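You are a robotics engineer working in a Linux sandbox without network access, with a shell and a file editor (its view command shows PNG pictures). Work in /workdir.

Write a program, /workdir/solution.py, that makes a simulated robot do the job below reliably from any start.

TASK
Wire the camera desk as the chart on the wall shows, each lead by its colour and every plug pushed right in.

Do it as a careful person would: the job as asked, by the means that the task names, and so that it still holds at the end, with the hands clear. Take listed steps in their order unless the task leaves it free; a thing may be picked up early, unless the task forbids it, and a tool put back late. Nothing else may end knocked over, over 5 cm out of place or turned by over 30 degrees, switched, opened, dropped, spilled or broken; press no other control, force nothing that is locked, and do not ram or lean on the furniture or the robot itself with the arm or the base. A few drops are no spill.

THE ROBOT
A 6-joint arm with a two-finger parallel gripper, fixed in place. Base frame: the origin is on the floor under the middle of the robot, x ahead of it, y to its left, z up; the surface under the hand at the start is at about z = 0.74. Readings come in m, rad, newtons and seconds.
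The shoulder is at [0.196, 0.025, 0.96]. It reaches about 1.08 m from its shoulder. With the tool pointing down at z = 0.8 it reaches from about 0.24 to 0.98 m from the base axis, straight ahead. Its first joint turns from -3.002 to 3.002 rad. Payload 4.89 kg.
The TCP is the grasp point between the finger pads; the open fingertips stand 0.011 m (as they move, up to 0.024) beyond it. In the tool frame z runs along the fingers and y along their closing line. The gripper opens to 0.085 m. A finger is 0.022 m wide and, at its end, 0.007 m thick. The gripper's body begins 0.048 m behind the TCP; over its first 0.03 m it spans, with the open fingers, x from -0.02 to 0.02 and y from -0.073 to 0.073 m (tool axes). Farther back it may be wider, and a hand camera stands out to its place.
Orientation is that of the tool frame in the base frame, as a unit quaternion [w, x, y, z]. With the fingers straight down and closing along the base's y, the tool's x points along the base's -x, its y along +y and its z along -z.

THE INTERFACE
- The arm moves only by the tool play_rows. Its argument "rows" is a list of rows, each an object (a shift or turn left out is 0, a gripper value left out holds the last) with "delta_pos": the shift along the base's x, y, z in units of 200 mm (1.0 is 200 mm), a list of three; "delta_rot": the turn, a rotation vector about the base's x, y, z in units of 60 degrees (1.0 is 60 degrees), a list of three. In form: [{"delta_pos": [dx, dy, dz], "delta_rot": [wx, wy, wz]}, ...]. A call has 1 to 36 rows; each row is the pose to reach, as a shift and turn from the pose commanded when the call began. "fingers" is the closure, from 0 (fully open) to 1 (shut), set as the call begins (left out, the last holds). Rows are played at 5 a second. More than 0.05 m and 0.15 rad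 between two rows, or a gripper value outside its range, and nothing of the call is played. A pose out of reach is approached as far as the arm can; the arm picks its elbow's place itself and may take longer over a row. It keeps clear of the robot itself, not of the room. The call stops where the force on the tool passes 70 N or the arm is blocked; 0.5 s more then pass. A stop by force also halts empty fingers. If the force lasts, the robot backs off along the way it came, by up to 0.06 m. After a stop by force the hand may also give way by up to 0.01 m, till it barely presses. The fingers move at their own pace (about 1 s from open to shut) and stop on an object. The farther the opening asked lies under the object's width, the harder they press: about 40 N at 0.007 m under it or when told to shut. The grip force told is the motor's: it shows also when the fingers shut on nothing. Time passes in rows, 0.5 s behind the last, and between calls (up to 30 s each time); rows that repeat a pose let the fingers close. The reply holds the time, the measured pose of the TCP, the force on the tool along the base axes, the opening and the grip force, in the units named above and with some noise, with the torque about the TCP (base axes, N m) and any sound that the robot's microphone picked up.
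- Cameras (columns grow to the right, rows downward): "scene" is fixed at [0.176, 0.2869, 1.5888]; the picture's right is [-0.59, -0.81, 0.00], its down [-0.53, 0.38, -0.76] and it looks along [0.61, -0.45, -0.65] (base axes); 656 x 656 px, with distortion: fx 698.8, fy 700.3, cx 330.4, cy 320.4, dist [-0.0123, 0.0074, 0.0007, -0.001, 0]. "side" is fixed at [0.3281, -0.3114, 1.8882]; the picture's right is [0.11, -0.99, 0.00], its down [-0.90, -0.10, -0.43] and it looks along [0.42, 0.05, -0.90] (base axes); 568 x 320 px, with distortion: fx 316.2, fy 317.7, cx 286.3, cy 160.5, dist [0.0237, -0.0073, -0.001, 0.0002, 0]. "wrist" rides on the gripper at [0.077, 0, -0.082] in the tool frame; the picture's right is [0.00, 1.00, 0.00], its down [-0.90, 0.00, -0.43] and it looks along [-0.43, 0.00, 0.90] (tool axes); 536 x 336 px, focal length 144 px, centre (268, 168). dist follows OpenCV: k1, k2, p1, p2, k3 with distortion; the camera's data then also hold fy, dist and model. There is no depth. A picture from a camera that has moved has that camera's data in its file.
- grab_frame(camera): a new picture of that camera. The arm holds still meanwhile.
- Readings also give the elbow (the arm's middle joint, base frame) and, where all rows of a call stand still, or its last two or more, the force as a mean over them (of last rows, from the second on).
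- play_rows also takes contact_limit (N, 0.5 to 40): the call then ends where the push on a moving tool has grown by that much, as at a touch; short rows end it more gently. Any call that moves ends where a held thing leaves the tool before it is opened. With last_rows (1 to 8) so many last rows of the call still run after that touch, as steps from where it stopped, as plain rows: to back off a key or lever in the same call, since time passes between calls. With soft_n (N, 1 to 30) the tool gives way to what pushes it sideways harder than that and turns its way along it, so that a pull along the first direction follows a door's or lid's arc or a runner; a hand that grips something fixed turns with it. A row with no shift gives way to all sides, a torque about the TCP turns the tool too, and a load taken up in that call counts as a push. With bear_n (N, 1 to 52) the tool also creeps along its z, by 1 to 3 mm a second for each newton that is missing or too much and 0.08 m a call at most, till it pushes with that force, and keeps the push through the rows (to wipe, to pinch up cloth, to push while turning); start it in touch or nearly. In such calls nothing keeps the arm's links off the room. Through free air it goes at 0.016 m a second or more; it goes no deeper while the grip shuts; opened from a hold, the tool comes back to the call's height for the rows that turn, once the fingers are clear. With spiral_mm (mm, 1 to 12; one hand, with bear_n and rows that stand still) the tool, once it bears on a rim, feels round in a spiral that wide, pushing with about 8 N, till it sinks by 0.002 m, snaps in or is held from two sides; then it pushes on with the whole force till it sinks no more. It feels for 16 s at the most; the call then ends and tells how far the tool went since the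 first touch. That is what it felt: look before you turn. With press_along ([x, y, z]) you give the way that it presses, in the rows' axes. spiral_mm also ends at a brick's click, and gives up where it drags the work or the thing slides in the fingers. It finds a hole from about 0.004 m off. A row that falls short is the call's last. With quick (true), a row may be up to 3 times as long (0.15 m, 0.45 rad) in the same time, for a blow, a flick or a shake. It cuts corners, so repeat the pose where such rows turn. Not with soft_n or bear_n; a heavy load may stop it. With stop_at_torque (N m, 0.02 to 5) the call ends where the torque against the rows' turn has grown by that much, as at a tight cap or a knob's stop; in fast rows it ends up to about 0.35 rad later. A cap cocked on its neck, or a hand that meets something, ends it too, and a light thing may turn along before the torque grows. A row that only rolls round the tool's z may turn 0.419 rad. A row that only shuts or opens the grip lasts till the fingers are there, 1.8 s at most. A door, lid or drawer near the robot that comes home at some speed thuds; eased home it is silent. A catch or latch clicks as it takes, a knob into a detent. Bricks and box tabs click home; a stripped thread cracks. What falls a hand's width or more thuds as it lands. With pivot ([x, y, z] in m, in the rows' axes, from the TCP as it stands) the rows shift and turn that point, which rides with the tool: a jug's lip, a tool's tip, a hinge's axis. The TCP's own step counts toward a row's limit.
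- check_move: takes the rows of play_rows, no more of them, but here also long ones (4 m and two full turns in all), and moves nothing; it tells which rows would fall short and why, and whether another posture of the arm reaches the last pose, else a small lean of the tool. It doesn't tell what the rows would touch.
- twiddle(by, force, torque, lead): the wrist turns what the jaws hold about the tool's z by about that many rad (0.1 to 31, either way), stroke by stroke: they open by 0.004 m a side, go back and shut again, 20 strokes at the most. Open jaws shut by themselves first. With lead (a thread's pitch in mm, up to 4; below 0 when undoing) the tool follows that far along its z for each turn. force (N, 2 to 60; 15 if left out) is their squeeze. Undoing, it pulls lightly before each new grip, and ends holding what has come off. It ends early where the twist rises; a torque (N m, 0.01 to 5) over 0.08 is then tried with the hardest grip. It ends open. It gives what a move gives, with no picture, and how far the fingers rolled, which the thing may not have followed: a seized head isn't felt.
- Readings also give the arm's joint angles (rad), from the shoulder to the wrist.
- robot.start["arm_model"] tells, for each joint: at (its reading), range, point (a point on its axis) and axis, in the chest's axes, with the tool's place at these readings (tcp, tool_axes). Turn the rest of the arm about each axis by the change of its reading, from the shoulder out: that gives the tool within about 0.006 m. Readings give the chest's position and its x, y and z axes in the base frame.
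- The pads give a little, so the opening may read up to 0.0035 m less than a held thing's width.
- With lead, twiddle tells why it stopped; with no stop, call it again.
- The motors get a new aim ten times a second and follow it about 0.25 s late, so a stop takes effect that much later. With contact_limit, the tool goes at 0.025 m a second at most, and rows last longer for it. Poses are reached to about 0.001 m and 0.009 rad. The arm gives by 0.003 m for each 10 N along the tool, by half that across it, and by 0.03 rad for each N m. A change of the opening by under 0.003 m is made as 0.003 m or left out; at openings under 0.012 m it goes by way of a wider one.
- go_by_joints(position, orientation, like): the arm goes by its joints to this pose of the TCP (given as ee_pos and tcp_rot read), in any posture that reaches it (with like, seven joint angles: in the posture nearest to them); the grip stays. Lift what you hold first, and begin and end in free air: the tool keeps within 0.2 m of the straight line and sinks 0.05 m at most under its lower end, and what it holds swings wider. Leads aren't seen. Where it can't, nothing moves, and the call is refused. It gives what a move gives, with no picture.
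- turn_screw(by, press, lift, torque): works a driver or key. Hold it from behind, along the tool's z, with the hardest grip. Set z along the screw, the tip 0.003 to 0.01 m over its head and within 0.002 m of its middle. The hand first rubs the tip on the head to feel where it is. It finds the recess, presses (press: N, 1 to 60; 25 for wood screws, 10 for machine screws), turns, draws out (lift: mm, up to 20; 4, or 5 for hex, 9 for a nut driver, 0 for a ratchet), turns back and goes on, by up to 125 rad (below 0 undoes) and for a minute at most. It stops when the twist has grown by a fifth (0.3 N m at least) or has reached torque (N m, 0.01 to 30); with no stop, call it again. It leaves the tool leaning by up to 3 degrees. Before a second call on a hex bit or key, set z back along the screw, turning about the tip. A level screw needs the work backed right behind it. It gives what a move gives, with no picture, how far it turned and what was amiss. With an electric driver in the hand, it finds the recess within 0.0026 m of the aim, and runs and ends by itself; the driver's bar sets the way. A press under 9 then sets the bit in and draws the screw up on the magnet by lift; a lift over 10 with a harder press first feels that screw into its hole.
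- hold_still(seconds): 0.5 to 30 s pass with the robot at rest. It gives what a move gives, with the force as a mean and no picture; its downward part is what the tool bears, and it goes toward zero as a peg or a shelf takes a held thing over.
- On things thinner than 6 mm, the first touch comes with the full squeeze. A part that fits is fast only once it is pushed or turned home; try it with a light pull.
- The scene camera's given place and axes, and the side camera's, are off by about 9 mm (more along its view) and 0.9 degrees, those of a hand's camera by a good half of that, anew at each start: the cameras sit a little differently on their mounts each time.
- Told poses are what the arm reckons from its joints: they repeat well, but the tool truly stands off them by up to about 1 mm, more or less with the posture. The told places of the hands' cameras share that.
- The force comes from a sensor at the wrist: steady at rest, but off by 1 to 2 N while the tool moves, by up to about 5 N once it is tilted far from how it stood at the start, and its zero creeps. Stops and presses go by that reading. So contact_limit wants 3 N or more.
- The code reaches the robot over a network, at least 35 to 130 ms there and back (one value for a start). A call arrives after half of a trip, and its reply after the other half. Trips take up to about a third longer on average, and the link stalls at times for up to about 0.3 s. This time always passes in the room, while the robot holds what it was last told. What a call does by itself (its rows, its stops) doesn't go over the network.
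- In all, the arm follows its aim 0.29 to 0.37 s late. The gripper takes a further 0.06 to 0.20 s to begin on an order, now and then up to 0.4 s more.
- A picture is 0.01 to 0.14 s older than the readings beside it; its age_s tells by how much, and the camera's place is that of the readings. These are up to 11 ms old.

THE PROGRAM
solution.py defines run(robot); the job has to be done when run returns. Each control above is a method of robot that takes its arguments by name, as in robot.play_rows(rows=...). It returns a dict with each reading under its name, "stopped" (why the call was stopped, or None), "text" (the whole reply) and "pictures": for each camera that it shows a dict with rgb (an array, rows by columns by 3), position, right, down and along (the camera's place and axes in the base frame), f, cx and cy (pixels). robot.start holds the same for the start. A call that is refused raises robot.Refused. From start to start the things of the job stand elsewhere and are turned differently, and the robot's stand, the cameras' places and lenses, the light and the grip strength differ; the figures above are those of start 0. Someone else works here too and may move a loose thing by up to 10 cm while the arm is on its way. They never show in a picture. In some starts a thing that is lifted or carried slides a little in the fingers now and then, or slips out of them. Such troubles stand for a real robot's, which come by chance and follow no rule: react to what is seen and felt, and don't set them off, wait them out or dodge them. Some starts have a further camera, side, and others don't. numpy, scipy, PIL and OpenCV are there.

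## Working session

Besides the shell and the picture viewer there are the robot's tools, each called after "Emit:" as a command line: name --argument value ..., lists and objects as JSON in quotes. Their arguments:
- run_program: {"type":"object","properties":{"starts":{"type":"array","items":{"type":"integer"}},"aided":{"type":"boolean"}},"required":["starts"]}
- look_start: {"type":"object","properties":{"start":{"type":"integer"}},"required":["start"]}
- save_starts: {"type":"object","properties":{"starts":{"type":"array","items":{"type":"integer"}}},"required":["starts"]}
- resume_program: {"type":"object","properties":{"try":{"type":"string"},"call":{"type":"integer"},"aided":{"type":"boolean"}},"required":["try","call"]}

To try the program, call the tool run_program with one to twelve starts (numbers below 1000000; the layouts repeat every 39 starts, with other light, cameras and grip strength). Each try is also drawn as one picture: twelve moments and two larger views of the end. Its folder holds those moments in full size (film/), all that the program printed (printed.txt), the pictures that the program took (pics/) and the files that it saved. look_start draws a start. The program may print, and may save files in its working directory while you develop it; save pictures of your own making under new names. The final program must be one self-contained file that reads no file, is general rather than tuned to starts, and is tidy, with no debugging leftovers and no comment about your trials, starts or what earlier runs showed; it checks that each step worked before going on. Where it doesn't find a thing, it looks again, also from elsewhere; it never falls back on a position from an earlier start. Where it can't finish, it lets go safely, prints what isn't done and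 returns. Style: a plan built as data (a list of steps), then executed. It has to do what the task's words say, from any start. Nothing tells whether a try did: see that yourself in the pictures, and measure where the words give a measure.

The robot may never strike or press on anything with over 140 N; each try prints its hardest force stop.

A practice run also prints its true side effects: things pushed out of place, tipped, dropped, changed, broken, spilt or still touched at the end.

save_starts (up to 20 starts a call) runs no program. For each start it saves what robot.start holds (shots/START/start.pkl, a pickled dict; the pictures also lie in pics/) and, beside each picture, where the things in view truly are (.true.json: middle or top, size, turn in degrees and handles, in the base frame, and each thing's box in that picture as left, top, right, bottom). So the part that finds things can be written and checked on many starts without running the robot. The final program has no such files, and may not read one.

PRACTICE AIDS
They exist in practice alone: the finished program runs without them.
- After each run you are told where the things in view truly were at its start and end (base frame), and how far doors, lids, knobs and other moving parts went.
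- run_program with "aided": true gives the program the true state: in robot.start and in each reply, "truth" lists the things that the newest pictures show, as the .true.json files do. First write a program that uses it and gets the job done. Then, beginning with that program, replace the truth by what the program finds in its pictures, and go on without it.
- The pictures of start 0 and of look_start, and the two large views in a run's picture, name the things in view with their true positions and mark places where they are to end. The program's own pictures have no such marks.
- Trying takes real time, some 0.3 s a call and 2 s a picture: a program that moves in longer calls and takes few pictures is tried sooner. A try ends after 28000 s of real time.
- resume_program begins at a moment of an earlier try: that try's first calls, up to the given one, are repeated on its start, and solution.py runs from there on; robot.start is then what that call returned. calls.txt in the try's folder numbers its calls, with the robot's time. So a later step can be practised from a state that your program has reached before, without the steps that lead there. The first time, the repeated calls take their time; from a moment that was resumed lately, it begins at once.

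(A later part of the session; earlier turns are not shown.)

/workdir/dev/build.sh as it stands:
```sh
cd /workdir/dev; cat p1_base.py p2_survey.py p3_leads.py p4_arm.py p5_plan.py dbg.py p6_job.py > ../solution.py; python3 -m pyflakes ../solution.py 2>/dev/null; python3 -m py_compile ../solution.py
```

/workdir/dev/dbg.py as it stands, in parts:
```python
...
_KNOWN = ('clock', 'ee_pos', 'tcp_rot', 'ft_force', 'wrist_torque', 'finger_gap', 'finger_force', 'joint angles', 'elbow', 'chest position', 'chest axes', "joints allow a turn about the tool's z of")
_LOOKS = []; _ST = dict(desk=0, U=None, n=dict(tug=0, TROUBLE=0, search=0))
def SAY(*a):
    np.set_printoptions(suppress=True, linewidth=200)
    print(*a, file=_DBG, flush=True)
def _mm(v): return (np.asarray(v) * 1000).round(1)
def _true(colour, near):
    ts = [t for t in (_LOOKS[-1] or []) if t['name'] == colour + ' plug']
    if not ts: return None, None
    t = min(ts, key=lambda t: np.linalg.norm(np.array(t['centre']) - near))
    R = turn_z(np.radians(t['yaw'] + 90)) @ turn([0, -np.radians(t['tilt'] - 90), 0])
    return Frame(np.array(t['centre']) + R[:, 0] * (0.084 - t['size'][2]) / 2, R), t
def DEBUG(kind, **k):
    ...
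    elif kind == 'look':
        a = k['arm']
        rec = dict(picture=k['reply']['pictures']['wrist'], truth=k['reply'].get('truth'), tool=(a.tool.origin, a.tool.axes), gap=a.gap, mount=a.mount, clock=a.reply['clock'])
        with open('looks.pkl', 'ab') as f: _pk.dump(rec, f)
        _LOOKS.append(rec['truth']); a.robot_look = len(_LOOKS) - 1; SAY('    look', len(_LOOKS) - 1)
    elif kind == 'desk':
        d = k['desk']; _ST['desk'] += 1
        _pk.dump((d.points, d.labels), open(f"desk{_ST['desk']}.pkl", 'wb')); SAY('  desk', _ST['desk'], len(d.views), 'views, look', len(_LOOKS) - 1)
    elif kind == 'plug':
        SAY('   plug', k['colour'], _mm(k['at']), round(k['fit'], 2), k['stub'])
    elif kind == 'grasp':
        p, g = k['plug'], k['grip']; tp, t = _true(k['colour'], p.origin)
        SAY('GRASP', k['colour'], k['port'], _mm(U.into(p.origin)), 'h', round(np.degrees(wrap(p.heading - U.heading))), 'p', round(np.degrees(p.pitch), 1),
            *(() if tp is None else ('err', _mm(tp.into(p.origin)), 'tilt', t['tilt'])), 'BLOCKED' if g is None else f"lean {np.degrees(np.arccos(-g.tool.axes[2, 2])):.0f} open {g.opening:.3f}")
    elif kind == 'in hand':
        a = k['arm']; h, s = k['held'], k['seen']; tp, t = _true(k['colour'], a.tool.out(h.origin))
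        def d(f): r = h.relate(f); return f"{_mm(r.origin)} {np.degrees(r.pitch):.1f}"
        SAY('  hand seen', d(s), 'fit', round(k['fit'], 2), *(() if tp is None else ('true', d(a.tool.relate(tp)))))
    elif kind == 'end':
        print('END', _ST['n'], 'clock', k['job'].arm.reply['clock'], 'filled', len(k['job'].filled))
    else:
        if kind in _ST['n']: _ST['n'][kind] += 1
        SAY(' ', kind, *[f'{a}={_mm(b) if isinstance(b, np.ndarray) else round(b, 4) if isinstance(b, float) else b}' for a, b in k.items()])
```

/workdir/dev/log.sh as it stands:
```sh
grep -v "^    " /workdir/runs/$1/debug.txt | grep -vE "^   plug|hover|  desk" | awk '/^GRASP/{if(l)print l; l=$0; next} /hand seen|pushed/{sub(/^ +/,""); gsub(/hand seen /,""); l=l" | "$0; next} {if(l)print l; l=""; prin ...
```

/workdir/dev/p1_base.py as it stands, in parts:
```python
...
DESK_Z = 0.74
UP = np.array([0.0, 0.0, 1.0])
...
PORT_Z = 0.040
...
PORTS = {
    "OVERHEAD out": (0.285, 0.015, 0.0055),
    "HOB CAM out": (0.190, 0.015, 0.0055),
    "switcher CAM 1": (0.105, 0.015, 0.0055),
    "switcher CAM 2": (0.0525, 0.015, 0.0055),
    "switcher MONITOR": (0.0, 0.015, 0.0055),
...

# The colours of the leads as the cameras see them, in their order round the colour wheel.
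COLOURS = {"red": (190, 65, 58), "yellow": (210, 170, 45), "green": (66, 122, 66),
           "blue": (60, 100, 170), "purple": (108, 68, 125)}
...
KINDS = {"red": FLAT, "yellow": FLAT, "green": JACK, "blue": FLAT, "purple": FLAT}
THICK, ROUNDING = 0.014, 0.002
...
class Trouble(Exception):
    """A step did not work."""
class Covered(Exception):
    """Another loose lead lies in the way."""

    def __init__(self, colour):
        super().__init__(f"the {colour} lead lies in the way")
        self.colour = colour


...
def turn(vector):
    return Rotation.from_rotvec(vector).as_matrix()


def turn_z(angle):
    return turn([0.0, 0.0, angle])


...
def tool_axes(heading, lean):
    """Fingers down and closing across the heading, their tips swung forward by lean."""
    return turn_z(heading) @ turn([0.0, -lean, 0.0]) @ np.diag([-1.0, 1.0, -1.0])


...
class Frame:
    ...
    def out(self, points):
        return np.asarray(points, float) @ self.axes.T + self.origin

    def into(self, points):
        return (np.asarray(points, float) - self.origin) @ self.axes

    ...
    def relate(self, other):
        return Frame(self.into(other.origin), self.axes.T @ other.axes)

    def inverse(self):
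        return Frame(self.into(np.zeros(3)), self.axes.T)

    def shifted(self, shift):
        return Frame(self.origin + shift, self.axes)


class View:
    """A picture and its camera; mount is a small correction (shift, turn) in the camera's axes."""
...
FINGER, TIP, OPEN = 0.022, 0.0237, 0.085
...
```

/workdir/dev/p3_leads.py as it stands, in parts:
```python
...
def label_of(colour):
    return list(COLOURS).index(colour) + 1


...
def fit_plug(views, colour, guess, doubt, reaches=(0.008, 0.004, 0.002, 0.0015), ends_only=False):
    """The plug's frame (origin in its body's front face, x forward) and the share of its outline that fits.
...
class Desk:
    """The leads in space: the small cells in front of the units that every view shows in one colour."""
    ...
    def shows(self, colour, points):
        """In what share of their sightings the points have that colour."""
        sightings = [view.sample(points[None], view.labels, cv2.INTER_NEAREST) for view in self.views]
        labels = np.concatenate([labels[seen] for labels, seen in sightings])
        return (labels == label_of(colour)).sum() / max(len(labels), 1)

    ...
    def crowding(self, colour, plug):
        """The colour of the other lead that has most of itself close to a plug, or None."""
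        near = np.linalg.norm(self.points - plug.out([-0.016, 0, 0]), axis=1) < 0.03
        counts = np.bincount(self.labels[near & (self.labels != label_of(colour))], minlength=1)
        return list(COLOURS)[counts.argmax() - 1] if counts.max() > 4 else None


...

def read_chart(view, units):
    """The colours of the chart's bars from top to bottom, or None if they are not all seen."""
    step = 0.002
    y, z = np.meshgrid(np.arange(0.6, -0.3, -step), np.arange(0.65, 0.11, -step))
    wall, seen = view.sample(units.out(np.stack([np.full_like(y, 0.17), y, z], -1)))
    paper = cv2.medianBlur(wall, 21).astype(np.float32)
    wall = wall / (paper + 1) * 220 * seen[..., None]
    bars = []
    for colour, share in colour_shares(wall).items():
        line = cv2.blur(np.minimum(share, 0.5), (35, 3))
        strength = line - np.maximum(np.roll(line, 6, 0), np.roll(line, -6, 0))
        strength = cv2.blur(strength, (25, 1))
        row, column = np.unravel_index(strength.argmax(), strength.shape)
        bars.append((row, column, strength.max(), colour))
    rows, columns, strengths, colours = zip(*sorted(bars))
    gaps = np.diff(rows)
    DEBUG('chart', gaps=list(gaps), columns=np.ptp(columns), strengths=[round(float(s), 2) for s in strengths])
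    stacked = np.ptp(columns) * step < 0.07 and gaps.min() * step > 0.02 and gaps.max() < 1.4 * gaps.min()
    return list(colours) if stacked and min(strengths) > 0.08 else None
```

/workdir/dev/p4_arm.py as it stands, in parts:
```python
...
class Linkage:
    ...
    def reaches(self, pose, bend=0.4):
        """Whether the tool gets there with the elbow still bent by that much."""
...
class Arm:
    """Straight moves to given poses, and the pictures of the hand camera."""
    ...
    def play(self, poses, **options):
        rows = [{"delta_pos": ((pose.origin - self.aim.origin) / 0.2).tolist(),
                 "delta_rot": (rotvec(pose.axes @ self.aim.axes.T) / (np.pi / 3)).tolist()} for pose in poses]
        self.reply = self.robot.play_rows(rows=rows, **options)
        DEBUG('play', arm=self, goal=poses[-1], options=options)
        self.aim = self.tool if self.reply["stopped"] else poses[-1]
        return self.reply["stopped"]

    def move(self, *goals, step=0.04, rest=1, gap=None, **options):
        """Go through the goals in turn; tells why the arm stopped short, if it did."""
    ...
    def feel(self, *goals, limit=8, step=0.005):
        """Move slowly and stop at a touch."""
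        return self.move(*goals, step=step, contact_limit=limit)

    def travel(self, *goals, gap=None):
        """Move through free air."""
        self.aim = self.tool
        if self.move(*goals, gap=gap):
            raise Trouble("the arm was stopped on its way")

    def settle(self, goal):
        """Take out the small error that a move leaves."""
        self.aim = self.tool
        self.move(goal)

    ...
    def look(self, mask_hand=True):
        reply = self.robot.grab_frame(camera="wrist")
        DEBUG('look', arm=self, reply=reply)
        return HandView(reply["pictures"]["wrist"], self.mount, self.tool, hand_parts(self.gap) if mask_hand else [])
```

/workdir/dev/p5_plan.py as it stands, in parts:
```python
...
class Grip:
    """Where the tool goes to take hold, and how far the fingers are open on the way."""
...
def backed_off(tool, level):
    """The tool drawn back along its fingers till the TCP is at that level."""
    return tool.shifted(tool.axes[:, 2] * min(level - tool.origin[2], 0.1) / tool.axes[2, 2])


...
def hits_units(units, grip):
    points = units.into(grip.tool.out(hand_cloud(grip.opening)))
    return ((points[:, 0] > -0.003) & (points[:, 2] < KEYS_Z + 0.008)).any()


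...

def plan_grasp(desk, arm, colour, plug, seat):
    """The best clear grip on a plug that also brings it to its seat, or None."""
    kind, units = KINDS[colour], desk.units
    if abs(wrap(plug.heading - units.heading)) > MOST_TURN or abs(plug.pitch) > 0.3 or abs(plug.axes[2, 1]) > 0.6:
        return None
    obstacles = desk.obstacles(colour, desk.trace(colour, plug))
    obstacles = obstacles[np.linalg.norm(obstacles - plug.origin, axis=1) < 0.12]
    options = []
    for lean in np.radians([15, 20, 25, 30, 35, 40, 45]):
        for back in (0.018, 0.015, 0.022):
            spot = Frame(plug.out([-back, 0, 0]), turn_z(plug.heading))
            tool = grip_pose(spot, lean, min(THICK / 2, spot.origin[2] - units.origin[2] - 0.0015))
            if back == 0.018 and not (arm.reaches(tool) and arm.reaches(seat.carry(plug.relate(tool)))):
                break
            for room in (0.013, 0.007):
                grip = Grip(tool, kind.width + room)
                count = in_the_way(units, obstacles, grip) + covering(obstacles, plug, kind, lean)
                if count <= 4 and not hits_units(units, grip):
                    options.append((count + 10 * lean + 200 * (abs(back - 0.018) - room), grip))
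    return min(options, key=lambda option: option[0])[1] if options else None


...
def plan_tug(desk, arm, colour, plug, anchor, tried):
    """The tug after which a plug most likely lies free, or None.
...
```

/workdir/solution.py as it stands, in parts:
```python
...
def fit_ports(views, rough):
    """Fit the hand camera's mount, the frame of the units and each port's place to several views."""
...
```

```bash
cd /workdir/dev && cp p6_job.py p6_job_v1.py && python3 - <<'E'
s=open('p1_base.py').read()
s=s.replace('''
# The colours of the leads as''','''# The ports that the chart's rows join, from top to bottom; each row's colour is read off the chart.
CHART_ROWS = [("OVERHEAD out", "switcher CAM 1"), ("HOB CAM out", "switcher CAM 2"), ("switcher MONITOR", "MONITOR in"),
              ("switcher MIC", "COOK MIC out"), ("switcher RECORD", "RECORDER in")]

# The colours of the leads as''')
s=s.replace('''    """Another loose lead lies in the way."""''','''    """A lead that is still to be plugged in lies in the way."""''')
open('p1_base.py','w').write(s)

s=open('p4_arm.py').read()
s=s.replace('''        self.reply = self.robot.play_rows(rows=rows, **options)
''','''        try:
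            self.reply = self.robot.play_rows(rows=rows, **options)
        except self.robot.Refused as refusal:
            raise Trouble(f"a move was refused: {refusal}") from refusal
''')
open('p4_arm.py','w').write(s)

s=open('p5_plan.py').read()
s+='''

# ---------------------------------------------------------------- the order of the plugs

def untangled_order(ends, lying):
    """The ends (colour, port) in an order in which no plug is carried over a lead that must cross back over it.

    lying tells for each port the y at which its plug lies.
    """
    def crosses(end, other):
        (colour, port), (other_colour, other_port) = end, other
        side = np.sign(lying[port] - lying[other_port])
        stays_on_side = side * (PORTS[port][0] - PORTS[other_port][0]) > 0
        return colour != other_colour and stays_on_side and side * (PORTS[port][0] - lying[other_port]) < 0.02

    ends, order = list(ends), []
    while ends:
        order.append(min(ends, key=lambda end: sum(crosses(end, other) for other in ends)))
        ends.remove(order[-1])
    return order
'''
open('p5_plan.py','w').write(s)
E
cat > p6_job.py <<'E'


# ---------------------------------------------------------------- the job

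# Poses of the tool: x, y, z in the units' frame, heading and lean in degrees.
OVERVIEW = (-0.25, 0.0, 0.27, 0, 20)
CHART_STATIONS = [(-0.25, 0.2, 0.27, 0, 50), (-0.2, 0.1, 0.33, 15, 55), (-0.2, 0.3, 0.33, -10, 55)]
SURVEY = [(-0.07, 0.20, 0.14, 30, 30), (-0.09, 0.26, 0.20, 0, 12), (-0.05, 0.26, 0.11, 0, 35),
          (-0.08, 0.12, 0.13, -35, 35), (-0.05, 0.10, 0.11, 0, 35), (-0.07, -0.02, 0.10, 0, 48),
          (-0.05, -0.10, 0.11, 0, 35), (-0.08, -0.10, 0.13, 30, 35), (-0.09, -0.12, 0.20, 0, 12),
          (-0.06, -0.23, 0.11, 0, 38), (-0.07, -0.35, 0.11, 0, 42), (-0.08, -0.25, 0.13, -35, 35)]
# The leads are looked over in a zigzag along the units; a second row lies farther back.
ZIGZAG = [(-0.08, 0.15, 12), (-0.19, 0.17, 16), (-0.05, 0.16, 4), (-0.14, 0.14, 20)]
STATIONS = [(x - back, y, z, 0, lean) for back in (0.0, 0.15)
            for y, (x, z, lean) in zip(np.arange(-0.52, 0.45, 0.08), ZIGZAG * 4)]
WHOLE_DESK = (-0.4, 0.3)
HOVER_Z, CARRY_Z = 0.095, 0.07
# The aim at a port, to the left and upward, allows for the droop of a held plug.
AIM = np.array([0.0, -0.0003, 0.0008])
# Where to try next, to the left and upward, when a plug's nose meets the rim.
SEARCH = np.array([(0, 2), (0, -2), (1.5, 0), (-1.5, 0), (0, 4), (0, -4), (1.5, 2), (-1.5, 2), (1.5, -2), (-1.5, -2)]) / 1000


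class Job:
    """What the robot knows of the desk, and the things it does there."""

    def __init__(self, robot):
        self.robot = robot
        self.arm = Arm(robot)
        self.units = None
        self.wiring = {}
        self.ports = {}
        self.lying = {}
        self.filled = set()
        self.views = {}
        self.tugged = []

    # ------------------------------------------------------------ looking

    def pose(self, x, y, z, heading, lean):
        """A pose of the tool given in the units' frame, drawn in toward the robot if it is out of reach."""
        pose = self.units.carry(Frame(np.array([x, y, z]), tool_axes(np.radians(heading), np.radians(lean))))
        for _ in range(30):
            if self.arm.reaches(pose, 0.3):
                break
            pose.origin[:2] *= 0.985
        return pose

    def look_from(self, station):
        self.arm.travel(self.pose(*station), gap=OPEN)
        return self.arm.look()

    def all_views(self):
        """A new view of every camera."""
        return [View(self.robot.grab_frame(camera=camera)["pictures"][camera]) for camera in self.robot.start["pictures"]]

    def scan(self, low_y, high_y, far_back):
        """The desk between two values of y; views are kept until the hand touches something."""
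        stations = [s for s in STATIONS[:None if far_back else len(STATIONS) // 2] if low_y - 0.2 < s[1] < high_y + 0.2]
        missing = sorted((station for station in stations if station not in self.views), key=lambda station: station[1])
        if missing and self.units.into(self.arm.tool.origin)[1] > (missing[0][1] + missing[-1][1]) / 2:
            missing.reverse()
        for station in missing:
            self.views[station] = self.look_from(station)
        desk = Desk([self.views[station] for station in stations], self.units, max(low_y - 0.22, -0.57), high_y + 0.22)
        DEBUG('desk', desk=desk)
        return desk

    def seat(self, port):
        """The frame of a plug that is right in."""
        return Frame(self.ports[port], self.units.axes)

    def stands_in(self, colour, plug, port):
        """Whether a plug has its nose in a port."""
        depth, *aside = self.seat(port).into(plug.out([KINDS[colour].nose, 0, 0]))
        return depth > -0.002 and np.hypot(*aside) < 0.01

    def plug_at(self, desk, colour, port):
        """The frame of the plug that stands in a port, or None."""
        seat, kind = self.seat(port), KINDS[colour]
        plug, fit = fit_plug(desk.views, colour, seat, [0.004, 0.004, 0.002, 0.01 if kind.round else 0.1, 0.1, 0.2])
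        touching = desk.shows(colour, plug.out([[-0.004, 0, 0], [-0.006, 0, 0]])) > 0.6
        DEBUG('at port', colour=colour, port=port, plug=plug, fit=fit, touching=touching, job=self)
        plugs = [plug] if fit > 0.45 and touching else desk.plugs(colour)
        return next((plug for plug in plugs if self.stands_in(colour, plug, port)), None)

    def right_in(self, plug, port):
        offset = self.seat(port).relate(plug)
        return offset.origin[0] > -0.001 and abs(offset.heading) < 0.11 and abs(offset.pitch) < 0.14

    def loose_plugs(self, desk, colour):
        """The plugs of a lead that are not in its ports, from left to right."""
        loose = [plug for plug in desk.plugs(colour)
                 if not any(self.stands_in(colour, plug, port) for port in self.wiring[colour])]
        return sorted(loose, key=lambda plug: -self.units.into(plug.origin)[1])

    def find_plugs(self, colour):
        """A close scan of the desk round a lead's loose plugs, and those plugs."""
        empty = [port for port in self.wiring[colour] if port not in self.filled]
        low_y, high_y = (extreme(self.lying[port] for port in empty) for extreme in (min, max))
        for span, far_back in (((low_y, high_y), False), ((low_y - 0.05, high_y + 0.05), True), (WHOLE_DESK, True)):
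            plugs = self.loose_plugs(self.scan(*span, far_back), colour)
            if len(plugs) >= len(empty):
                break
            if far_back or not plugs:
                self.views = {}
        if not plugs:
            raise Trouble(f"no loose {colour} plug was found")
        x, y, _ = self.units.into([plug.origin for plug in plugs]).T
        self.lying.update(zip(empty, y))
        desk = self.scan(y.min(), y.max(), x.min() < -0.15)
        return desk, self.loose_plugs(desk, colour)

    # ------------------------------------------------------------ handling

    def level(self, height):
        return self.units.origin[2] + height

    def laid_flat(self, plug):
        """A plug's frame without the small errors of sight, if it lies flat on the desk."""
        if abs(plug.pitch) < 0.05 and plug.origin[2] < self.level(THICK / 2 + 0.0032):
            return Frame(np.r_[plug.origin[:2], self.level(THICK / 2)], turn_z(plug.heading))
        # The shaded underside makes a plug seem higher than it is.
        return plug.shifted(-0.001 * UP)

    def hover(self, grip, colour, plug):
        """Go over a grip and make sure that the plug still lies where it was seen."""
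        self.arm.travel(backed_off(grip.tool, self.level(HOVER_Z)), gap=grip.opening)
        self.views = {}
        seen, fit = fit_plug([self.arm.look()], colour, plug, [0.003, 0.003, 0.0005, 0.02, 0.02, 0.05], (0.005, 0.002))
        DEBUG('hover', shift=plug.into(seen.origin), fit=fit)
        if fit < 0.45 or np.linalg.norm(seen.origin - plug.origin) > 0.004:
            raise Trouble(f"the {colour} plug is not where it was seen")

    def let_go(self, opening):
        """Open the fingers a little and draw them out the way they came."""
        self.arm.grip(opening)
        if self.arm.feel(backed_off(self.arm.tool, self.level(HOVER_Z))):
            self.arm.grip(opening + 0.012)
            self.arm.feel(backed_off(self.arm.tool, self.level(HOVER_Z)), limit=12)

    def take(self, grip, width):
        """Go down to a grip, or to the desk if that is higher, and shut the fingers on a thing of that width."""
        arm = self.arm
        arm.aim = arm.tool
        arm.feel(grip.tool, limit=6, step=0.004)
        sunk = min(grip.tool.out([FINGER / 2, 0, TIP])[2] - self.level(0.0), 0.0)
        if arm.tool.origin[2] > grip.tool.origin[2] - sunk + 0.0025:
            self.let_go(grip.opening)
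            raise Trouble("something lay under the fingers")
        arm.grip(max(width - 0.012, 0))
        gap = arm.gap
        if abs(gap - width) > 0.0022:
            self.let_go(grip.opening)
            raise Trouble(f"the fingers shut to {gap:.4f} m")

    def take_plug(self, colour, plug, grip):
        """Take hold of a plug; gives its frame in the tool's."""
        self.hover(grip, colour, plug)
        self.take(grip, KINDS[colour].width)
        # The pads centre the plug and square it up.
        held = self.arm.tool.relate(plug)
        return Frame(held.origin * [1, 0, 1], turn([0, -np.arctan2(held.axes[2, 0], held.axes[0, 0]), 0]))

    def seen_in_hand(self, colour, held, doubt):
        """The held plug's frame in the tool's by the hand camera, and how well it fits."""
        view = self.arm.look(mask_hand=False)
        tool = self.arm.tool
        seen, fit = fit_plug([view], colour, tool.carry(held), [doubt, 1e-4, doubt, 1e-3, 25 * doubt, 1e-3],
                             (2 * doubt, 0.004, 0.002, 0.0015), ends_only=True)
        DEBUG('in hand', colour=colour, arm=self.arm, held=held, seen=tool.relate(seen), fit=fit)
        return tool.relate(seen), fit

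    def carry(self, width, *goals):
        self.arm.aim = self.arm.tool
        stopped = self.arm.feel(*goals)
        if self.arm.gap < width - 0.003:
            raise Trouble("the plug slipped out")
        if stopped:
            raise Trouble("the lead caught on something")

    def press(self, aim, depth, limit):
        """Push toward a depth beyond the aim till the force has grown by the limit; gives the depth reached."""
        way = self.units.axes[:, 0]
        self.arm.feel(aim.shifted(way * depth), limit=limit, step=0.0025)
        return way @ (self.arm.tool.origin - aim.origin), self.arm.heard_snap

    def ease(self):
        """Take the push off."""
        arm, way = self.arm, self.units.axes[:, 0]
        arm.move(arm.aim.shifted(way * (way @ (arm.tool.origin - arm.aim.origin) + 0.0005)))

    def push_in(self, home, kind):
        """Push the held plug into its port till it snaps; home is the tool's pose with the plug right in."""
        arm, (way, left, up) = self.arm, self.units.axes.T
        depth, snapped = self.press(home, 0.009, 22)
        aim, rim = home, min(depth, 0.003 - kind.nose)
        for sideways, upward in SEARCH:
            if snapped or depth > rim + 0.001:
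                break
            back, aim = aim.shifted(way * (rim - 0.004)), home.shifted(left * sideways + up * upward)
            arm.move(back, aim.shifted(way * (rim - 0.004)))
            depth, snapped = self.press(aim, rim + 0.007, 11)
            DEBUG('search', depth=depth, sideways=sideways, upward=upward)
        for limit in (24, 32):
            if snapped or depth <= rim + 0.001:
                break
            self.ease()
            depth, snapped = self.press(aim, 0.013, limit)
        DEBUG('pushed', depth=depth, snapped=snapped, offset=self.units.axes.T @ (arm.tool.origin - home.origin))
        self.ease()
        return snapped

    def plug_in(self, colour, plug, grip, port):
        """Take a plug and push it into a port; failing that, lay it down again."""
        arm, kind, way = self.arm, KINDS[colour], self.units.axes[:, 0]
        target = self.seat(port).shifted(self.units.axes @ AIM)
        held = self.take_plug(colour, plug, grip)
        taken = arm.tool
        lifted = backed_off(taken, taken.origin[2] + CARRY_Z - THICK / 2)
        way_back = [lifted, taken]
        try:
            first, _ = self.seen_in_hand(colour, held, 0.002)
            home = target.carry(held.inverse())
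            before = home.shifted(-way * (kind.nose + 0.009))
            above = before.shifted(UP * (CARRY_Z - PORT_Z) - way * 0.012)
            self.carry(kind.width, lifted, above, before)
            way_back = [before, above] + way_back
            later, fit = self.seen_in_hand(colour, first, 0.004)
            slid, nose = first.relate(later), np.array([kind.nose, 0, 0])
            if fit > 0.6 and (np.linalg.norm(slid.out(nose) - nose) > 0.0025 or abs(slid.pitch) > 0.09):
                DEBUG('slid', by=slid.origin, pitch=float(np.degrees(slid.pitch)))
                home = target.carry(held.carry(slid).inverse())
                if hits_units(self.units, Grip(home, kind.width)) or not arm.reaches(home, 0.25):
                    raise Trouble("the plug slid too far in the fingers")
                before = home.shifted(-way * (kind.nose + 0.009))
            arm.settle(before)
            if not self.push_in(home, kind):
                raise Trouble("the plug did not go in")
        except Trouble:
            if arm.gap > kind.width - 0.003:
                arm.feel(*way_back, limit=12)
            raise
        finally:
            self.let_go(kind.width + 0.008)

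    def reseat(self, desk, colour, plug, port):
        """Straighten a plug that stands in its port and push it right in."""
        arm, kind, way = self.arm, KINDS[colour], self.units.axes[:, 0]
        plug = plug.shifted(-0.001 * UP)
        grip = plan_grasp(desk, arm, colour, plug, self.seat(port), tolerated=60)
        DEBUG('grasp', colour=colour, port='RESEAT ' + port, plug=plug, grip=grip, job=self)
        if grip is None:
            raise Trouble("the plug cannot be got at")
        home = self.seat(port).carry(self.take_plug(colour, plug, grip).inverse())
        try:
            arm.aim = arm.tool
            arm.feel(home.shifted(way * self.seat(port).into(plug.origin)[0]), limit=20, step=0.001)
            depth, snapped = self.press(home, 0.009, 26)
            DEBUG('pushed', depth=depth, snapped=snapped, offset=self.units.axes.T @ (arm.tool.origin - home.origin))
            self.ease()
        finally:
            self.let_go(kind.width + 0.008)

    def tug(self, colour, plug):
        """Drag a plug that cannot be taken to a place where it lies free."""
        arm, y = self.arm, self.units.into(plug.origin)[1]
        anchor = next((self.ports[port] for port in self.wiring[colour] if port in self.filled), None)
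        tug = plan_tug(self.scan(y, y, True), arm, colour, plug, anchor, self.tugged)
        if tug is None:
            raise Trouble("the plug cannot be got at")
        DEBUG('tug', spot=self.units.into(tug.spot), width=tug.width, shift=self.units.axes.T @ (tug.end.tool.origin - tug.grip.tool.origin))
        self.tugged.append(tug.spot)
        self.hover(tug.grip, colour, plug)
        self.take(tug.grip, tug.width)
        arm.aim = start = arm.tool
        end = tug.end.tool.shifted(UP * (start.origin[2] - tug.grip.tool.origin[2]))
        # A cable is let go just over the desk with the fingers wide, lest it cling to a pad.
        laid = [end.shifted(UP * 0.001)] if tug.width > 0.01 else []
        try:
            arm.feel(start.shifted(UP * 0.008), end.shifted(UP * 0.008), *laid, limit=6)
        finally:
            self.let_go(tug.end.opening)

    # ------------------------------------------------------------ the steps

    def find_units(self):
        """Find the row of units, with the arm swung aside if it hides them, and then from close by."""
        start = self.arm.tool
        drawn_in = Frame(np.r_[0.42 * start.origin[:2] / np.linalg.norm(start.origin[:2]), DESK_Z + 0.36], start.axes)
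        for swing in (None, 0.0, -0.5, 0.0, 0.5, 1.0):
            if swing is not None:
                self.arm.travel(Frame(np.zeros(3), turn_z(swing)).carry(drawn_in))
            self.units, score = max(map(find_units, self.all_views()), key=lambda found: found[1])
            if score > 0.8:
                self.units, score = find_units(self.look_from(OVERVIEW))
                if score > 0.8:
                    return
                self.arm.travel(drawn_in)
        self.units = None
        raise Trouble("they were not seen")

    def read_chart(self):
        for station in [OVERVIEW] + CHART_STATIONS:
            self.arm.travel(self.pose(*station))
            for view in self.all_views():
                colours = chart_colours(view, self.units)
                if colours:
                    self.wiring = dict(zip(colours, CHART_ROWS))
                    return
        raise Trouble("its rows were not all seen")

    def find_ports(self):
        views = []
        for back, aside in ((0.0, 0.0), (0.01, 0.03), (0.005, -0.03)):
            views += [self.look_from((x - back, y + aside, *rest)) for x, y, *rest in SURVEY]
            try:
                self.arm.mount, self.units, self.ports = fit_ports(views, self.units)
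                DEBUG('rack', job=self)
                return
            except Trouble as trouble:
                print(f"{trouble}; looking again")
        raise Trouble("they were not all seen")

    def find_leads(self):
        """Note about where each port's plug lies; each is looked for again when its turn comes."""
        desk = self.scan(*WHOLE_DESK, False)
        for colour, ports in self.wiring.items():
            places = [plug.origin for plug in self.loose_plugs(desk, colour)]
            places = places or desk.points[desk.labels == label_of(colour)]
            y = self.units.into(places)[:, 1] if len(places) else [PORTS[port][0] for port in ports]
            self.lying.update(zip(ports, (max(y), min(y))))
        DEBUG('lying', **{port: round(float(y), 3) for port, y in self.lying.items()})

    def connect(self, colour, port, may_wait_for=()):
        """Plug an end of a lead into a port: the left end into its left port, the right into its right."""
        ports = self.wiring[colour]
        for _ in range(10):
            try:
                desk, plugs = self.find_plugs(colour)
                if not plugs:
                    raise Trouble("the plug was lost from sight")
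                if len(plugs) == 2:
                    self.filled -= set(ports)
                plug = self.laid_flat(plugs[0 if port == ports[0] else -1])
                grip = plan_grasp(desk, self.arm, colour, plug, self.seat(port))
                DEBUG('grasp', colour=colour, port=port, plug=plug, grip=grip, job=self)
                if grip:
                    self.plug_in(colour, plug, grip, port)
                    self.filled.add(port)
                    return
                cover = desk.crowding(colour, plug)
                if cover in may_wait_for:
                    raise Covered(cover)
                self.tug(colour, plug)
            except Trouble as trouble:
                print(f"{colour} lead, {port}: {trouble}; looking again")
                DEBUG('TROUBLE', what=str(trouble))
                self.views = {}
        raise Trouble("the plug is not in")

    def inspect(self):
        """Look at every port, and put right each plug that is not right in."""
        for rounds_left in range(4, -1, -1):
            self.views = {}
            desk = self.scan(*WHOLE_DESK, False)
            plugs = {(colour, port): self.plug_at(desk, colour, port) for colour, ports in self.wiring.items() for port in ports}
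            self.filled = {port for (_, port), plug in plugs.items() if plug}
            amiss = [end for end, plug in plugs.items() if not (plug and self.right_in(plug, end[1]))]
            if not amiss:
                return
            for colour, port in amiss if rounds_left else []:
                try:
                    y = PORTS[port][0]
                    desk = self.scan(y, y, False)
                    plug = self.plug_at(desk, colour, port)
                    if plug is None:
                        self.connect(colour, port)
                    elif not self.right_in(plug, port):
                        self.reseat(desk, colour, plug, port)
                except Trouble as trouble:
                    print(f"{colour} lead, {port}: {trouble}")
                    DEBUG('TROUBLE', what=str(trouble))
        raise Trouble("not right in: " + ", ".join(f"{colour} at {port}" for colour, port in amiss))

    def withdraw(self):
        self.arm.travel(self.pose(*OVERVIEW), gap=OPEN)


# ---------------------------------------------------------------- the plan

@dataclass
class Step:
    name: str
    action: object
    end: tuple = ()
    waited: bool = False


PREPARATION = [Step("find the units", Job.find_units), Step("read the chart", Job.read_chart),
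               Step("find the ports", Job.find_ports), Step("find the leads", Job.find_leads)]


def wiring_plan(job):
    ends = untangled_order([(colour, port) for colour, ports in job.wiring.items() for port in ports], job.lying)
    return ([Step(f"plug the {colour} lead into {port}", Job.connect, (colour, port)) for colour, port in ends]
            + [Step("see that every plug is right in", Job.inspect), Step("take the hand away", Job.withdraw)])


def execute(job, steps, go_on):
    """Do the steps in turn; a covered plug waits once for the lead that covers it. Tells whether all worked."""
    steps, worked = list(steps), True
    while steps and (worked or go_on):
        step = steps.pop(0)
        try:
            if step.end:
                step.action(job, *step.end, [] if step.waited else [later.end[0] for later in steps if later.end])
            else:
                step.action(job)
        except Covered as covered:
            DEBUG('postponed', step=step.name, by=covered.colour)
            step.waited = True
            first = [later for later in steps if later.end and later.end[0] == covered.colour]
            steps = first + [step] + [later for later in steps if later not in first]
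        except Trouble as trouble:
            print(f"Not done: {step.name} ({trouble}).")
            worked = False
    return worked


def run(robot):
    job = Job(robot)
    if execute(job, PREPARATION, go_on=False):
        execute(job, wiring_plan(job), go_on=True)
    else:
        print("Not done: no lead is plugged in.")
    DEBUG('end', job=job)
E
python3 - <<'E'
s=open('/workdir/dev/p3_leads.py').read()
s=s.replace('def read_chart(view, units):','def chart_colours(view, units):')
open('/workdir/dev/p3_leads.py','w').write(s)
s=open('/workdir/dev/p5_plan.py').read()
s=s.replace('''def plan_grasp(desk, arm, colour, plug, seat):
    """The best clear grip on a plug that also brings it to its seat, or None."""''','''def plan_grasp(desk, arm, colour, plug, seat, tolerated=4):
    """The best grip on a plug that also brings it to its seat, with at most so many points in its way, or None."""''').replace('if count <= 4 and','if count <= tolerated and')
open('/workdir/dev/p5_plan.py','w').write(s)
s=open('/workdir/dev/dbg.py').read()
s=s.replace('''    elif kind == 'end':
        print('END', _ST['n'], 'clock', k['job'].arm.reply['clock'], 'filled', len(k['job'].filled))''','''    elif kind == 'at port':
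        j = k['job']; seat = j.seat(k['port']); r = seat.relate(k['plug'])
        def d(r): return f"{_mm(r.origin)} {np.degrees(r.heading):.1f} {np.degrees(r.pitch):.1f}"
        tr = None
        for T in _LOOKS[::-1][:13]:
            _LOOKS.append(T); tp, t = _true(k['colour'], seat.origin); _LOOKS.pop()
            if tp is not None and np.linalg.norm(tp.origin - seat.origin) < 0.04: tr = seat.relate(tp); break
        _ST.setdefault('final', {})[k['port']] = tr
        SAY('   atport', k['port'], d(r), round(k['fit'], 2), k['touching'], *(() if tr is None else ('true', d(tr))))
    elif kind == 'end':
        F = _ST.get('final', {})
        bad = {p: None if r is None else (_mm(r.origin[0]), round(np.degrees(r.heading))) for p, r in F.items() if r is None or r.origin[0] < -0.0012 or abs(r.heading) > 0.07}
        print('END', _ST['n'], 'clock', k['job'].arm.reply['clock'], 'filled', len(k['job'].filled), 'bad', bad if k['job'].robot.start.get('truth') else '?')''').replace("n=dict(tug=0, TROUBLE=0, search=0)","n=dict(tug=0, TROUBLE=0, search=0, slid=0)")
s=s.replace("    elif kind == 'plug':","    elif kind == 'chart':\n        SAY('    chart', k)\n    elif kind == 'plug':")
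open('/workdir/dev/dbg.py','w').write(s)
E
sed -i 's/grep -vE "^   plug|hover|  desk"/grep -vE "^   plug|hover|  desk|atport"/' log.sh; bash build.sh; python3 -c "import ast;ast.parse(open('../solution.py').read())"; cat build.sh
```

```text
cd /workdir/dev; cat p1_base.py p2_survey.py p3_leads.py p4_arm.py p5_plan.py dbg.py p6_job.py > ../solution.py; python3 -m pyflakes ../solution.py 2>/dev/null; python3 -m py_compile ../solution.py
```

Emit:
run_program --starts '[2,1,3,4]' --aided true

```text
start 2: the program ran to its end; ended at 650 s after 438 calls; force stops 0; side effects: none; picture: runs/010_start2/film.png
truly, at the start (base frame, m): red lead middle [0.63, -0.074, 0.743]; red plug middle [0.719, 0.0, 0.747], turned -69.0 degrees; red plug middle [0.746, -0.07, 0.747], turned -69.0 degrees; blue lead middle [0.618, -0.204, 0.745]; blue plug middle [0.711, -0.13, 0.747], turned -70.0 degrees; blue plug middle [0.731, -0.204, 0.748], turned -70.0 degrees; yellow lead middle [0.646, -0.305, 0.744]; yellow plug middle [0.753, -0.269, 0.747], turned -91.0 degrees; yellow plug middle [0.758, -0.345, 0.747], turned -92.0 degrees; green lead middle [0.625, -0.349, 0.746]; green plug middle [0.746, -0.308, 0.747], turned -87.0 degrees; green plug middle [0.745, -0.383, 0.747], turned -89.0 degrees; purple lead middle [0.603, -0.54, 0.743]; purple plug middle [0.718, -0.552, 0.747], turned -115.0 degrees; purple plug middle [0.687, -0.62, 0.747], turned -115.0 degrees
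truly, at the end (base frame, m): red lead middle [0.722, -0.075, 0.76]; red plug middle [0.825, 0.015, 0.78], turned -89.0 degrees; red plug middle [0.825, -0.165, 0.78], turned -90.0 degrees; blue lead middle [0.723, -0.17, 0.762]; blue plug middle [0.825, -0.08, 0.78], turned -90.0 degrees; blue plug middle [0.825, -0.218, 0.78], turned -88.0 degrees; yellow lead middle [0.73, -0.34, 0.767]; yellow plug middle [0.825, -0.27, 0.78], turned -90.0 degrees; yellow plug middle [0.825, -0.46, 0.78], turned -91.0 degrees; green lead middle [0.729, -0.439, 0.762]; green plug middle [0.836, -0.323, 0.78], turned -90.0 degrees; green plug middle [0.836, -0.555, 0.78], turned -90.0 degrees; purple lead middle [0.736, -0.513, 0.768]; purple plug middle [0.825, -0.376, 0.78], turned -89.0 degrees; purple plug middle [0.825, -0.65, 0.78], turned -91.0 degrees
END {'tug': 3, 'TROUBLE': 0, 'search': 0, 'slid': 0} clock 650.5 filled 10 bad {}

start 1: the program ran to its end; ended at 857 s after 608 calls; force stops 0; side effects: none; picture: runs/010_start1/film.png
truly, at the start (base frame, m): red lead middle [0.516, -0.067, 0.743]; red plug middle [0.63, -0.05, 0.747], turned -100.0 degrees; red plug middle [0.617, -0.124, 0.747], turned -100.0 degrees; blue lead middle [0.559, -0.175, 0.743]; blue plug middle [0.681, -0.179, 0.747], turned -120.0 degrees; blue plug middle [0.643, -0.244, 0.747], turned -120.0 degrees; yellow lead middle [0.578, -0.399, 0.743]; yellow plug middle [0.654, -0.312, 0.747], turned -60.0 degrees; yellow plug middle [0.692, -0.376, 0.747], turned -60.0 degrees; green lead middle [0.535, -0.537, 0.744]; green plug middle [0.638, -0.455, 0.747], turned -67.0 degrees; green plug middle [0.655, -0.527, 0.747], turned -65.0 degrees; purple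 lead middle [0.575, -0.627, 0.745]; purple plug middle [0.689, -0.647, 0.747], turned -119.0 degrees; purple plug middle [0.653, -0.713, 0.747], turned -119.0 degrees
truly, at the end (base frame, m): red lead middle [0.621, -0.125, 0.763]; red plug middle [0.725, -0.035, 0.78], turned -90.0 degrees; red plug middle [0.725, -0.215, 0.78], turned -90.0 degrees; blue lead middle [0.62, -0.215, 0.76]; blue plug middle [0.725, -0.13, 0.78], turned -89.0 degrees; blue plug middle [0.725, -0.268, 0.78], turned -90.0 degrees; yellow lead middle [0.623, -0.413, 0.759]; yellow plug middle [0.725, -0.32, 0.78], turned -89.0 degrees; yellow plug middle [0.725, -0.51, 0.78], turned -91.0 degrees; green lead middle [0.629, -0.489, 0.762]; green plug middle [0.736, -0.373, 0.78], turned -89.0 degrees; green plug middle [0.736, -0.605, 0.78], turned -90.0 degrees; purple lead middle [0.637, -0.563, 0.767]; purple plug middle [0.725, -0.425, 0.78], turned -89.0 degrees; purple plug middle [0.725, -0.7, 0.78], turned -91.0 degrees
yellow lead, MONITOR in: the yellow plug is not where it was seen; looking again
yellow lead, MONITOR in: the yellow plug is not where it was seen; looking again
yellow lead, MONITOR in: the yellow plug is not where it was seen; looking again
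yellow lead, MONITOR in: the yellow plug is not where it was seen; looking again
END {'tug': 11, 'TROUBLE': 4, 'search': 0, 'slid': 1} clock 856.8 filled 10 bad {}

start 3: the program ran to its end; ended at 623 s after 422 calls; force stops 0; side effects: none; picture: runs/010_start3/film.png
truly, at the start (base frame, m): red lead middle [0.696, 0.091, 0.746]; red plug middle [0.814, 0.09, 0.747], turned -109.0 degrees; red plug middle [0.786, 0.017, 0.747], turned -110.0 degrees; blue lead middle [0.672, -0.02, 0.745]; blue plug middle [0.789, -0.026, 0.748], turned -113.0 degrees; blue plug middle [0.754, -0.106, 0.747], turned -116.0 degrees; yellow lead middle [0.615, -0.198, 0.743]; yellow plug middle [0.73, -0.183, 0.747], turned -101.0 degrees; yellow plug middle [0.716, -0.256, 0.747], turned -101.0 degrees; green lead middle [0.575, -0.355, 0.743]; green plug middle [0.701, -0.343, 0.747], turned -102.0 degrees; green plug middle [0.685, -0.416, 0.747], turned -102.0 degrees; purple lead middle [0.548, -0.522, 0.743]; purple plug middle [0.661, -0.494, 0.747], turned -95.0 degrees; purple plug middle [0.655, -0.569, 0.747], turned -95.0 degrees
truly, at the end (base frame, m): red lead middle [0.722, -0.022, 0.768]; red plug middle [0.825, 0.065, 0.78], turned -90.0 degrees; red plug middle [0.825, -0.114, 0.78], turned -93.0 degrees; blue lead middle [0.73, -0.126, 0.761]; blue plug middle [0.825, -0.031, 0.78], turned -87.0 degrees; blue plug middle [0.825, -0.168, 0.78], turned -90.0 degrees; yellow lead middle [0.723, -0.315, 0.76]; yellow plug middle [0.825, -0.221, 0.78], turned -89.0 degrees; yellow plug middle [0.825, -0.41, 0.78], turned -91.0 degrees; green lead middle [0.729, -0.389, 0.763]; green plug middle [0.836, -0.273, 0.78], turned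 -90.0 degrees; green plug middle [0.836, -0.505, 0.78], turned -90.0 degrees; purple lead middle [0.737, -0.463, 0.767]; purple plug middle [0.825, -0.326, 0.78], turned -89.0 degrees; purple plug middle [0.825, -0.6, 0.78], turned -91.0 degrees
purple lead, switcher RECORD: the plug slipped out; looking again
END {'tug': 2, 'TROUBLE': 1, 'search': 0, 'slid': 0} clock 623.3 filled 10 bad {}

start 4: the program ran to its end; ended at 1829 s after 1556 calls; force stops 0; side effects: none; picture: runs/010_start4/film.png
truly, at the start (base frame, m): red lead middle [0.681, 0.134, 0.743]; red plug middle [0.797, 0.142, 0.747], turned -105.0 degrees; red plug middle [0.777, 0.069, 0.747], turned -105.0 degrees; blue lead middle [0.593, -0.072, 0.744]; blue plug middle [0.708, -0.044, 0.747], turned -95.0 degrees; blue plug middle [0.695, -0.131, 0.748], turned -101.0 degrees; yellow lead middle [0.686, -0.148, 0.743]; yellow plug middle [0.798, -0.121, 0.747], turned -96.0 degrees; yellow plug middle [0.791, -0.196, 0.747], turned -95.0 degrees; green lead middle [0.66, -0.319, 0.743]; green plug middle [0.786, -0.319, 0.747], turned -107.0 degrees; green plug middle [0.764, -0.39, 0.747], turned -107.0 degrees; purple lead middle [0.633, -0.538, 0.743]; purple plug middle [0.745, -0.508, 0.747], turned -93.0 degrees; purple plug middle [0.741, -0.583, 0.747], turned -93.0 degrees
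truly, at the end (base frame, m): red lead middle [0.722, 0.025, 0.76]; red plug middle [0.825, 0.115, 0.78], turned -89.0 degrees; red plug middle [0.825, -0.065, 0.78], turned -90.0 degrees; blue lead middle [0.719, -0.049, 0.762]; blue plug middle [0.825, 0.02, 0.78], turned -89.0 degrees; blue plug middle [0.825, -0.118, 0.78], turned -90.0 degrees; yellow lead middle [0.724, -0.331, 0.754]; yellow plug middle [0.787, -0.186, 0.747], turned -32.0 degrees; yellow plug middle [0.825, -0.36, 0.78], turned -90.0 degrees; green lead middle [0.728, -0.339, 0.761]; green plug middle [0.836, -0.223, 0.78], turned -90.0 degrees; green plug middle [0.836, -0.455, 0.78], turned -90.0 degrees; purple lead middle [0.736, -0.412, 0.769]; purple plug middle [0.825, -0.276, 0.78], turned -89.0 degrees; purple plug middle [0.825, -0.55, 0.78], turned -92.0 degrees
er MONITOR: the yellow plug is not where it was seen; looking again
yellow lead, switcher MONITOR: the yellow plug is not where it was seen; looking again
yellow lead, switcher MONITOR: the yellow plug is not where it was seen; looking again
yellow lead, switcher MONITOR: the yellow plug is not where it was seen; looking again
yellow lead, switcher MONITOR: the yellow plug is not where it was seen; looking again
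yellow lead, switcher MONITOR: the plug is not in
yellow lead, switcher MONITOR: the yellow plug is not where it was seen; looking again
yellow lead, switcher MONITOR: the yellow plug is not where it was seen; looking again
yellow lead, switcher MONITOR: the yellow plug is not where it was seen; looking again
yellow lead, switcher MONITOR: the yellow plug is not where it was seen; looking again
yellow lead, switcher MONITOR: the yellow plug is not where it was seen; looking again
yellow lead, switcher MONITOR: the yellow plug is not where it was seen; looking again
yellow lead, switcher MONITOR: the yellow plug is not where it was seen; looking again
yellow lead, switcher MONITOR: the yellow plug is not where it was seen; looking again
yellow lead, switcher MONITOR: the yellow plug is not where it was seen; looking again
yellow lead, switcher MONITOR: the yellow plug is not where it was seen; looking again
yellow lead, switcher MONITOR: the plug is not in
yellow lead, switcher MONITOR: the yellow plug is not where it was seen; looking again
yellow lead, switcher MONITOR: the yellow plug is not where it was seen; looking again
yellow lead, switcher MONITOR: the yellow plug is not where it was seen; looking again
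yellow lead, switcher MONITOR: the yellow plug is not where it was seen; looking again
yellow lead, switcher MONITOR: the yellow plug is not where it was seen; looking again
yellow lead, switcher MONITOR: the yellow plug is not where it was seen; looking again
yellow lead, switcher MONITOR: the yellow plug is not where it was seen; looking again
yellow lead, switcher MONITOR: the yellow plug is not where it was seen; looking again
yellow lead, switcher MONITOR: the yellow plug is not where it was seen; looking again
yellow lead, switcher MONITOR: the yellow plug is not where it was seen; looking again
yellow lead, switcher MONITOR: the plug is not in
Not done: see that every plug is right in (not right in: yellow at switcher MONITOR).
END {'tug': 44, 'TROUBLE': 56, 'search': 0, 'slid': 1} clock 1829.2 filled 9 bad {'switcher MONITOR': None}
```

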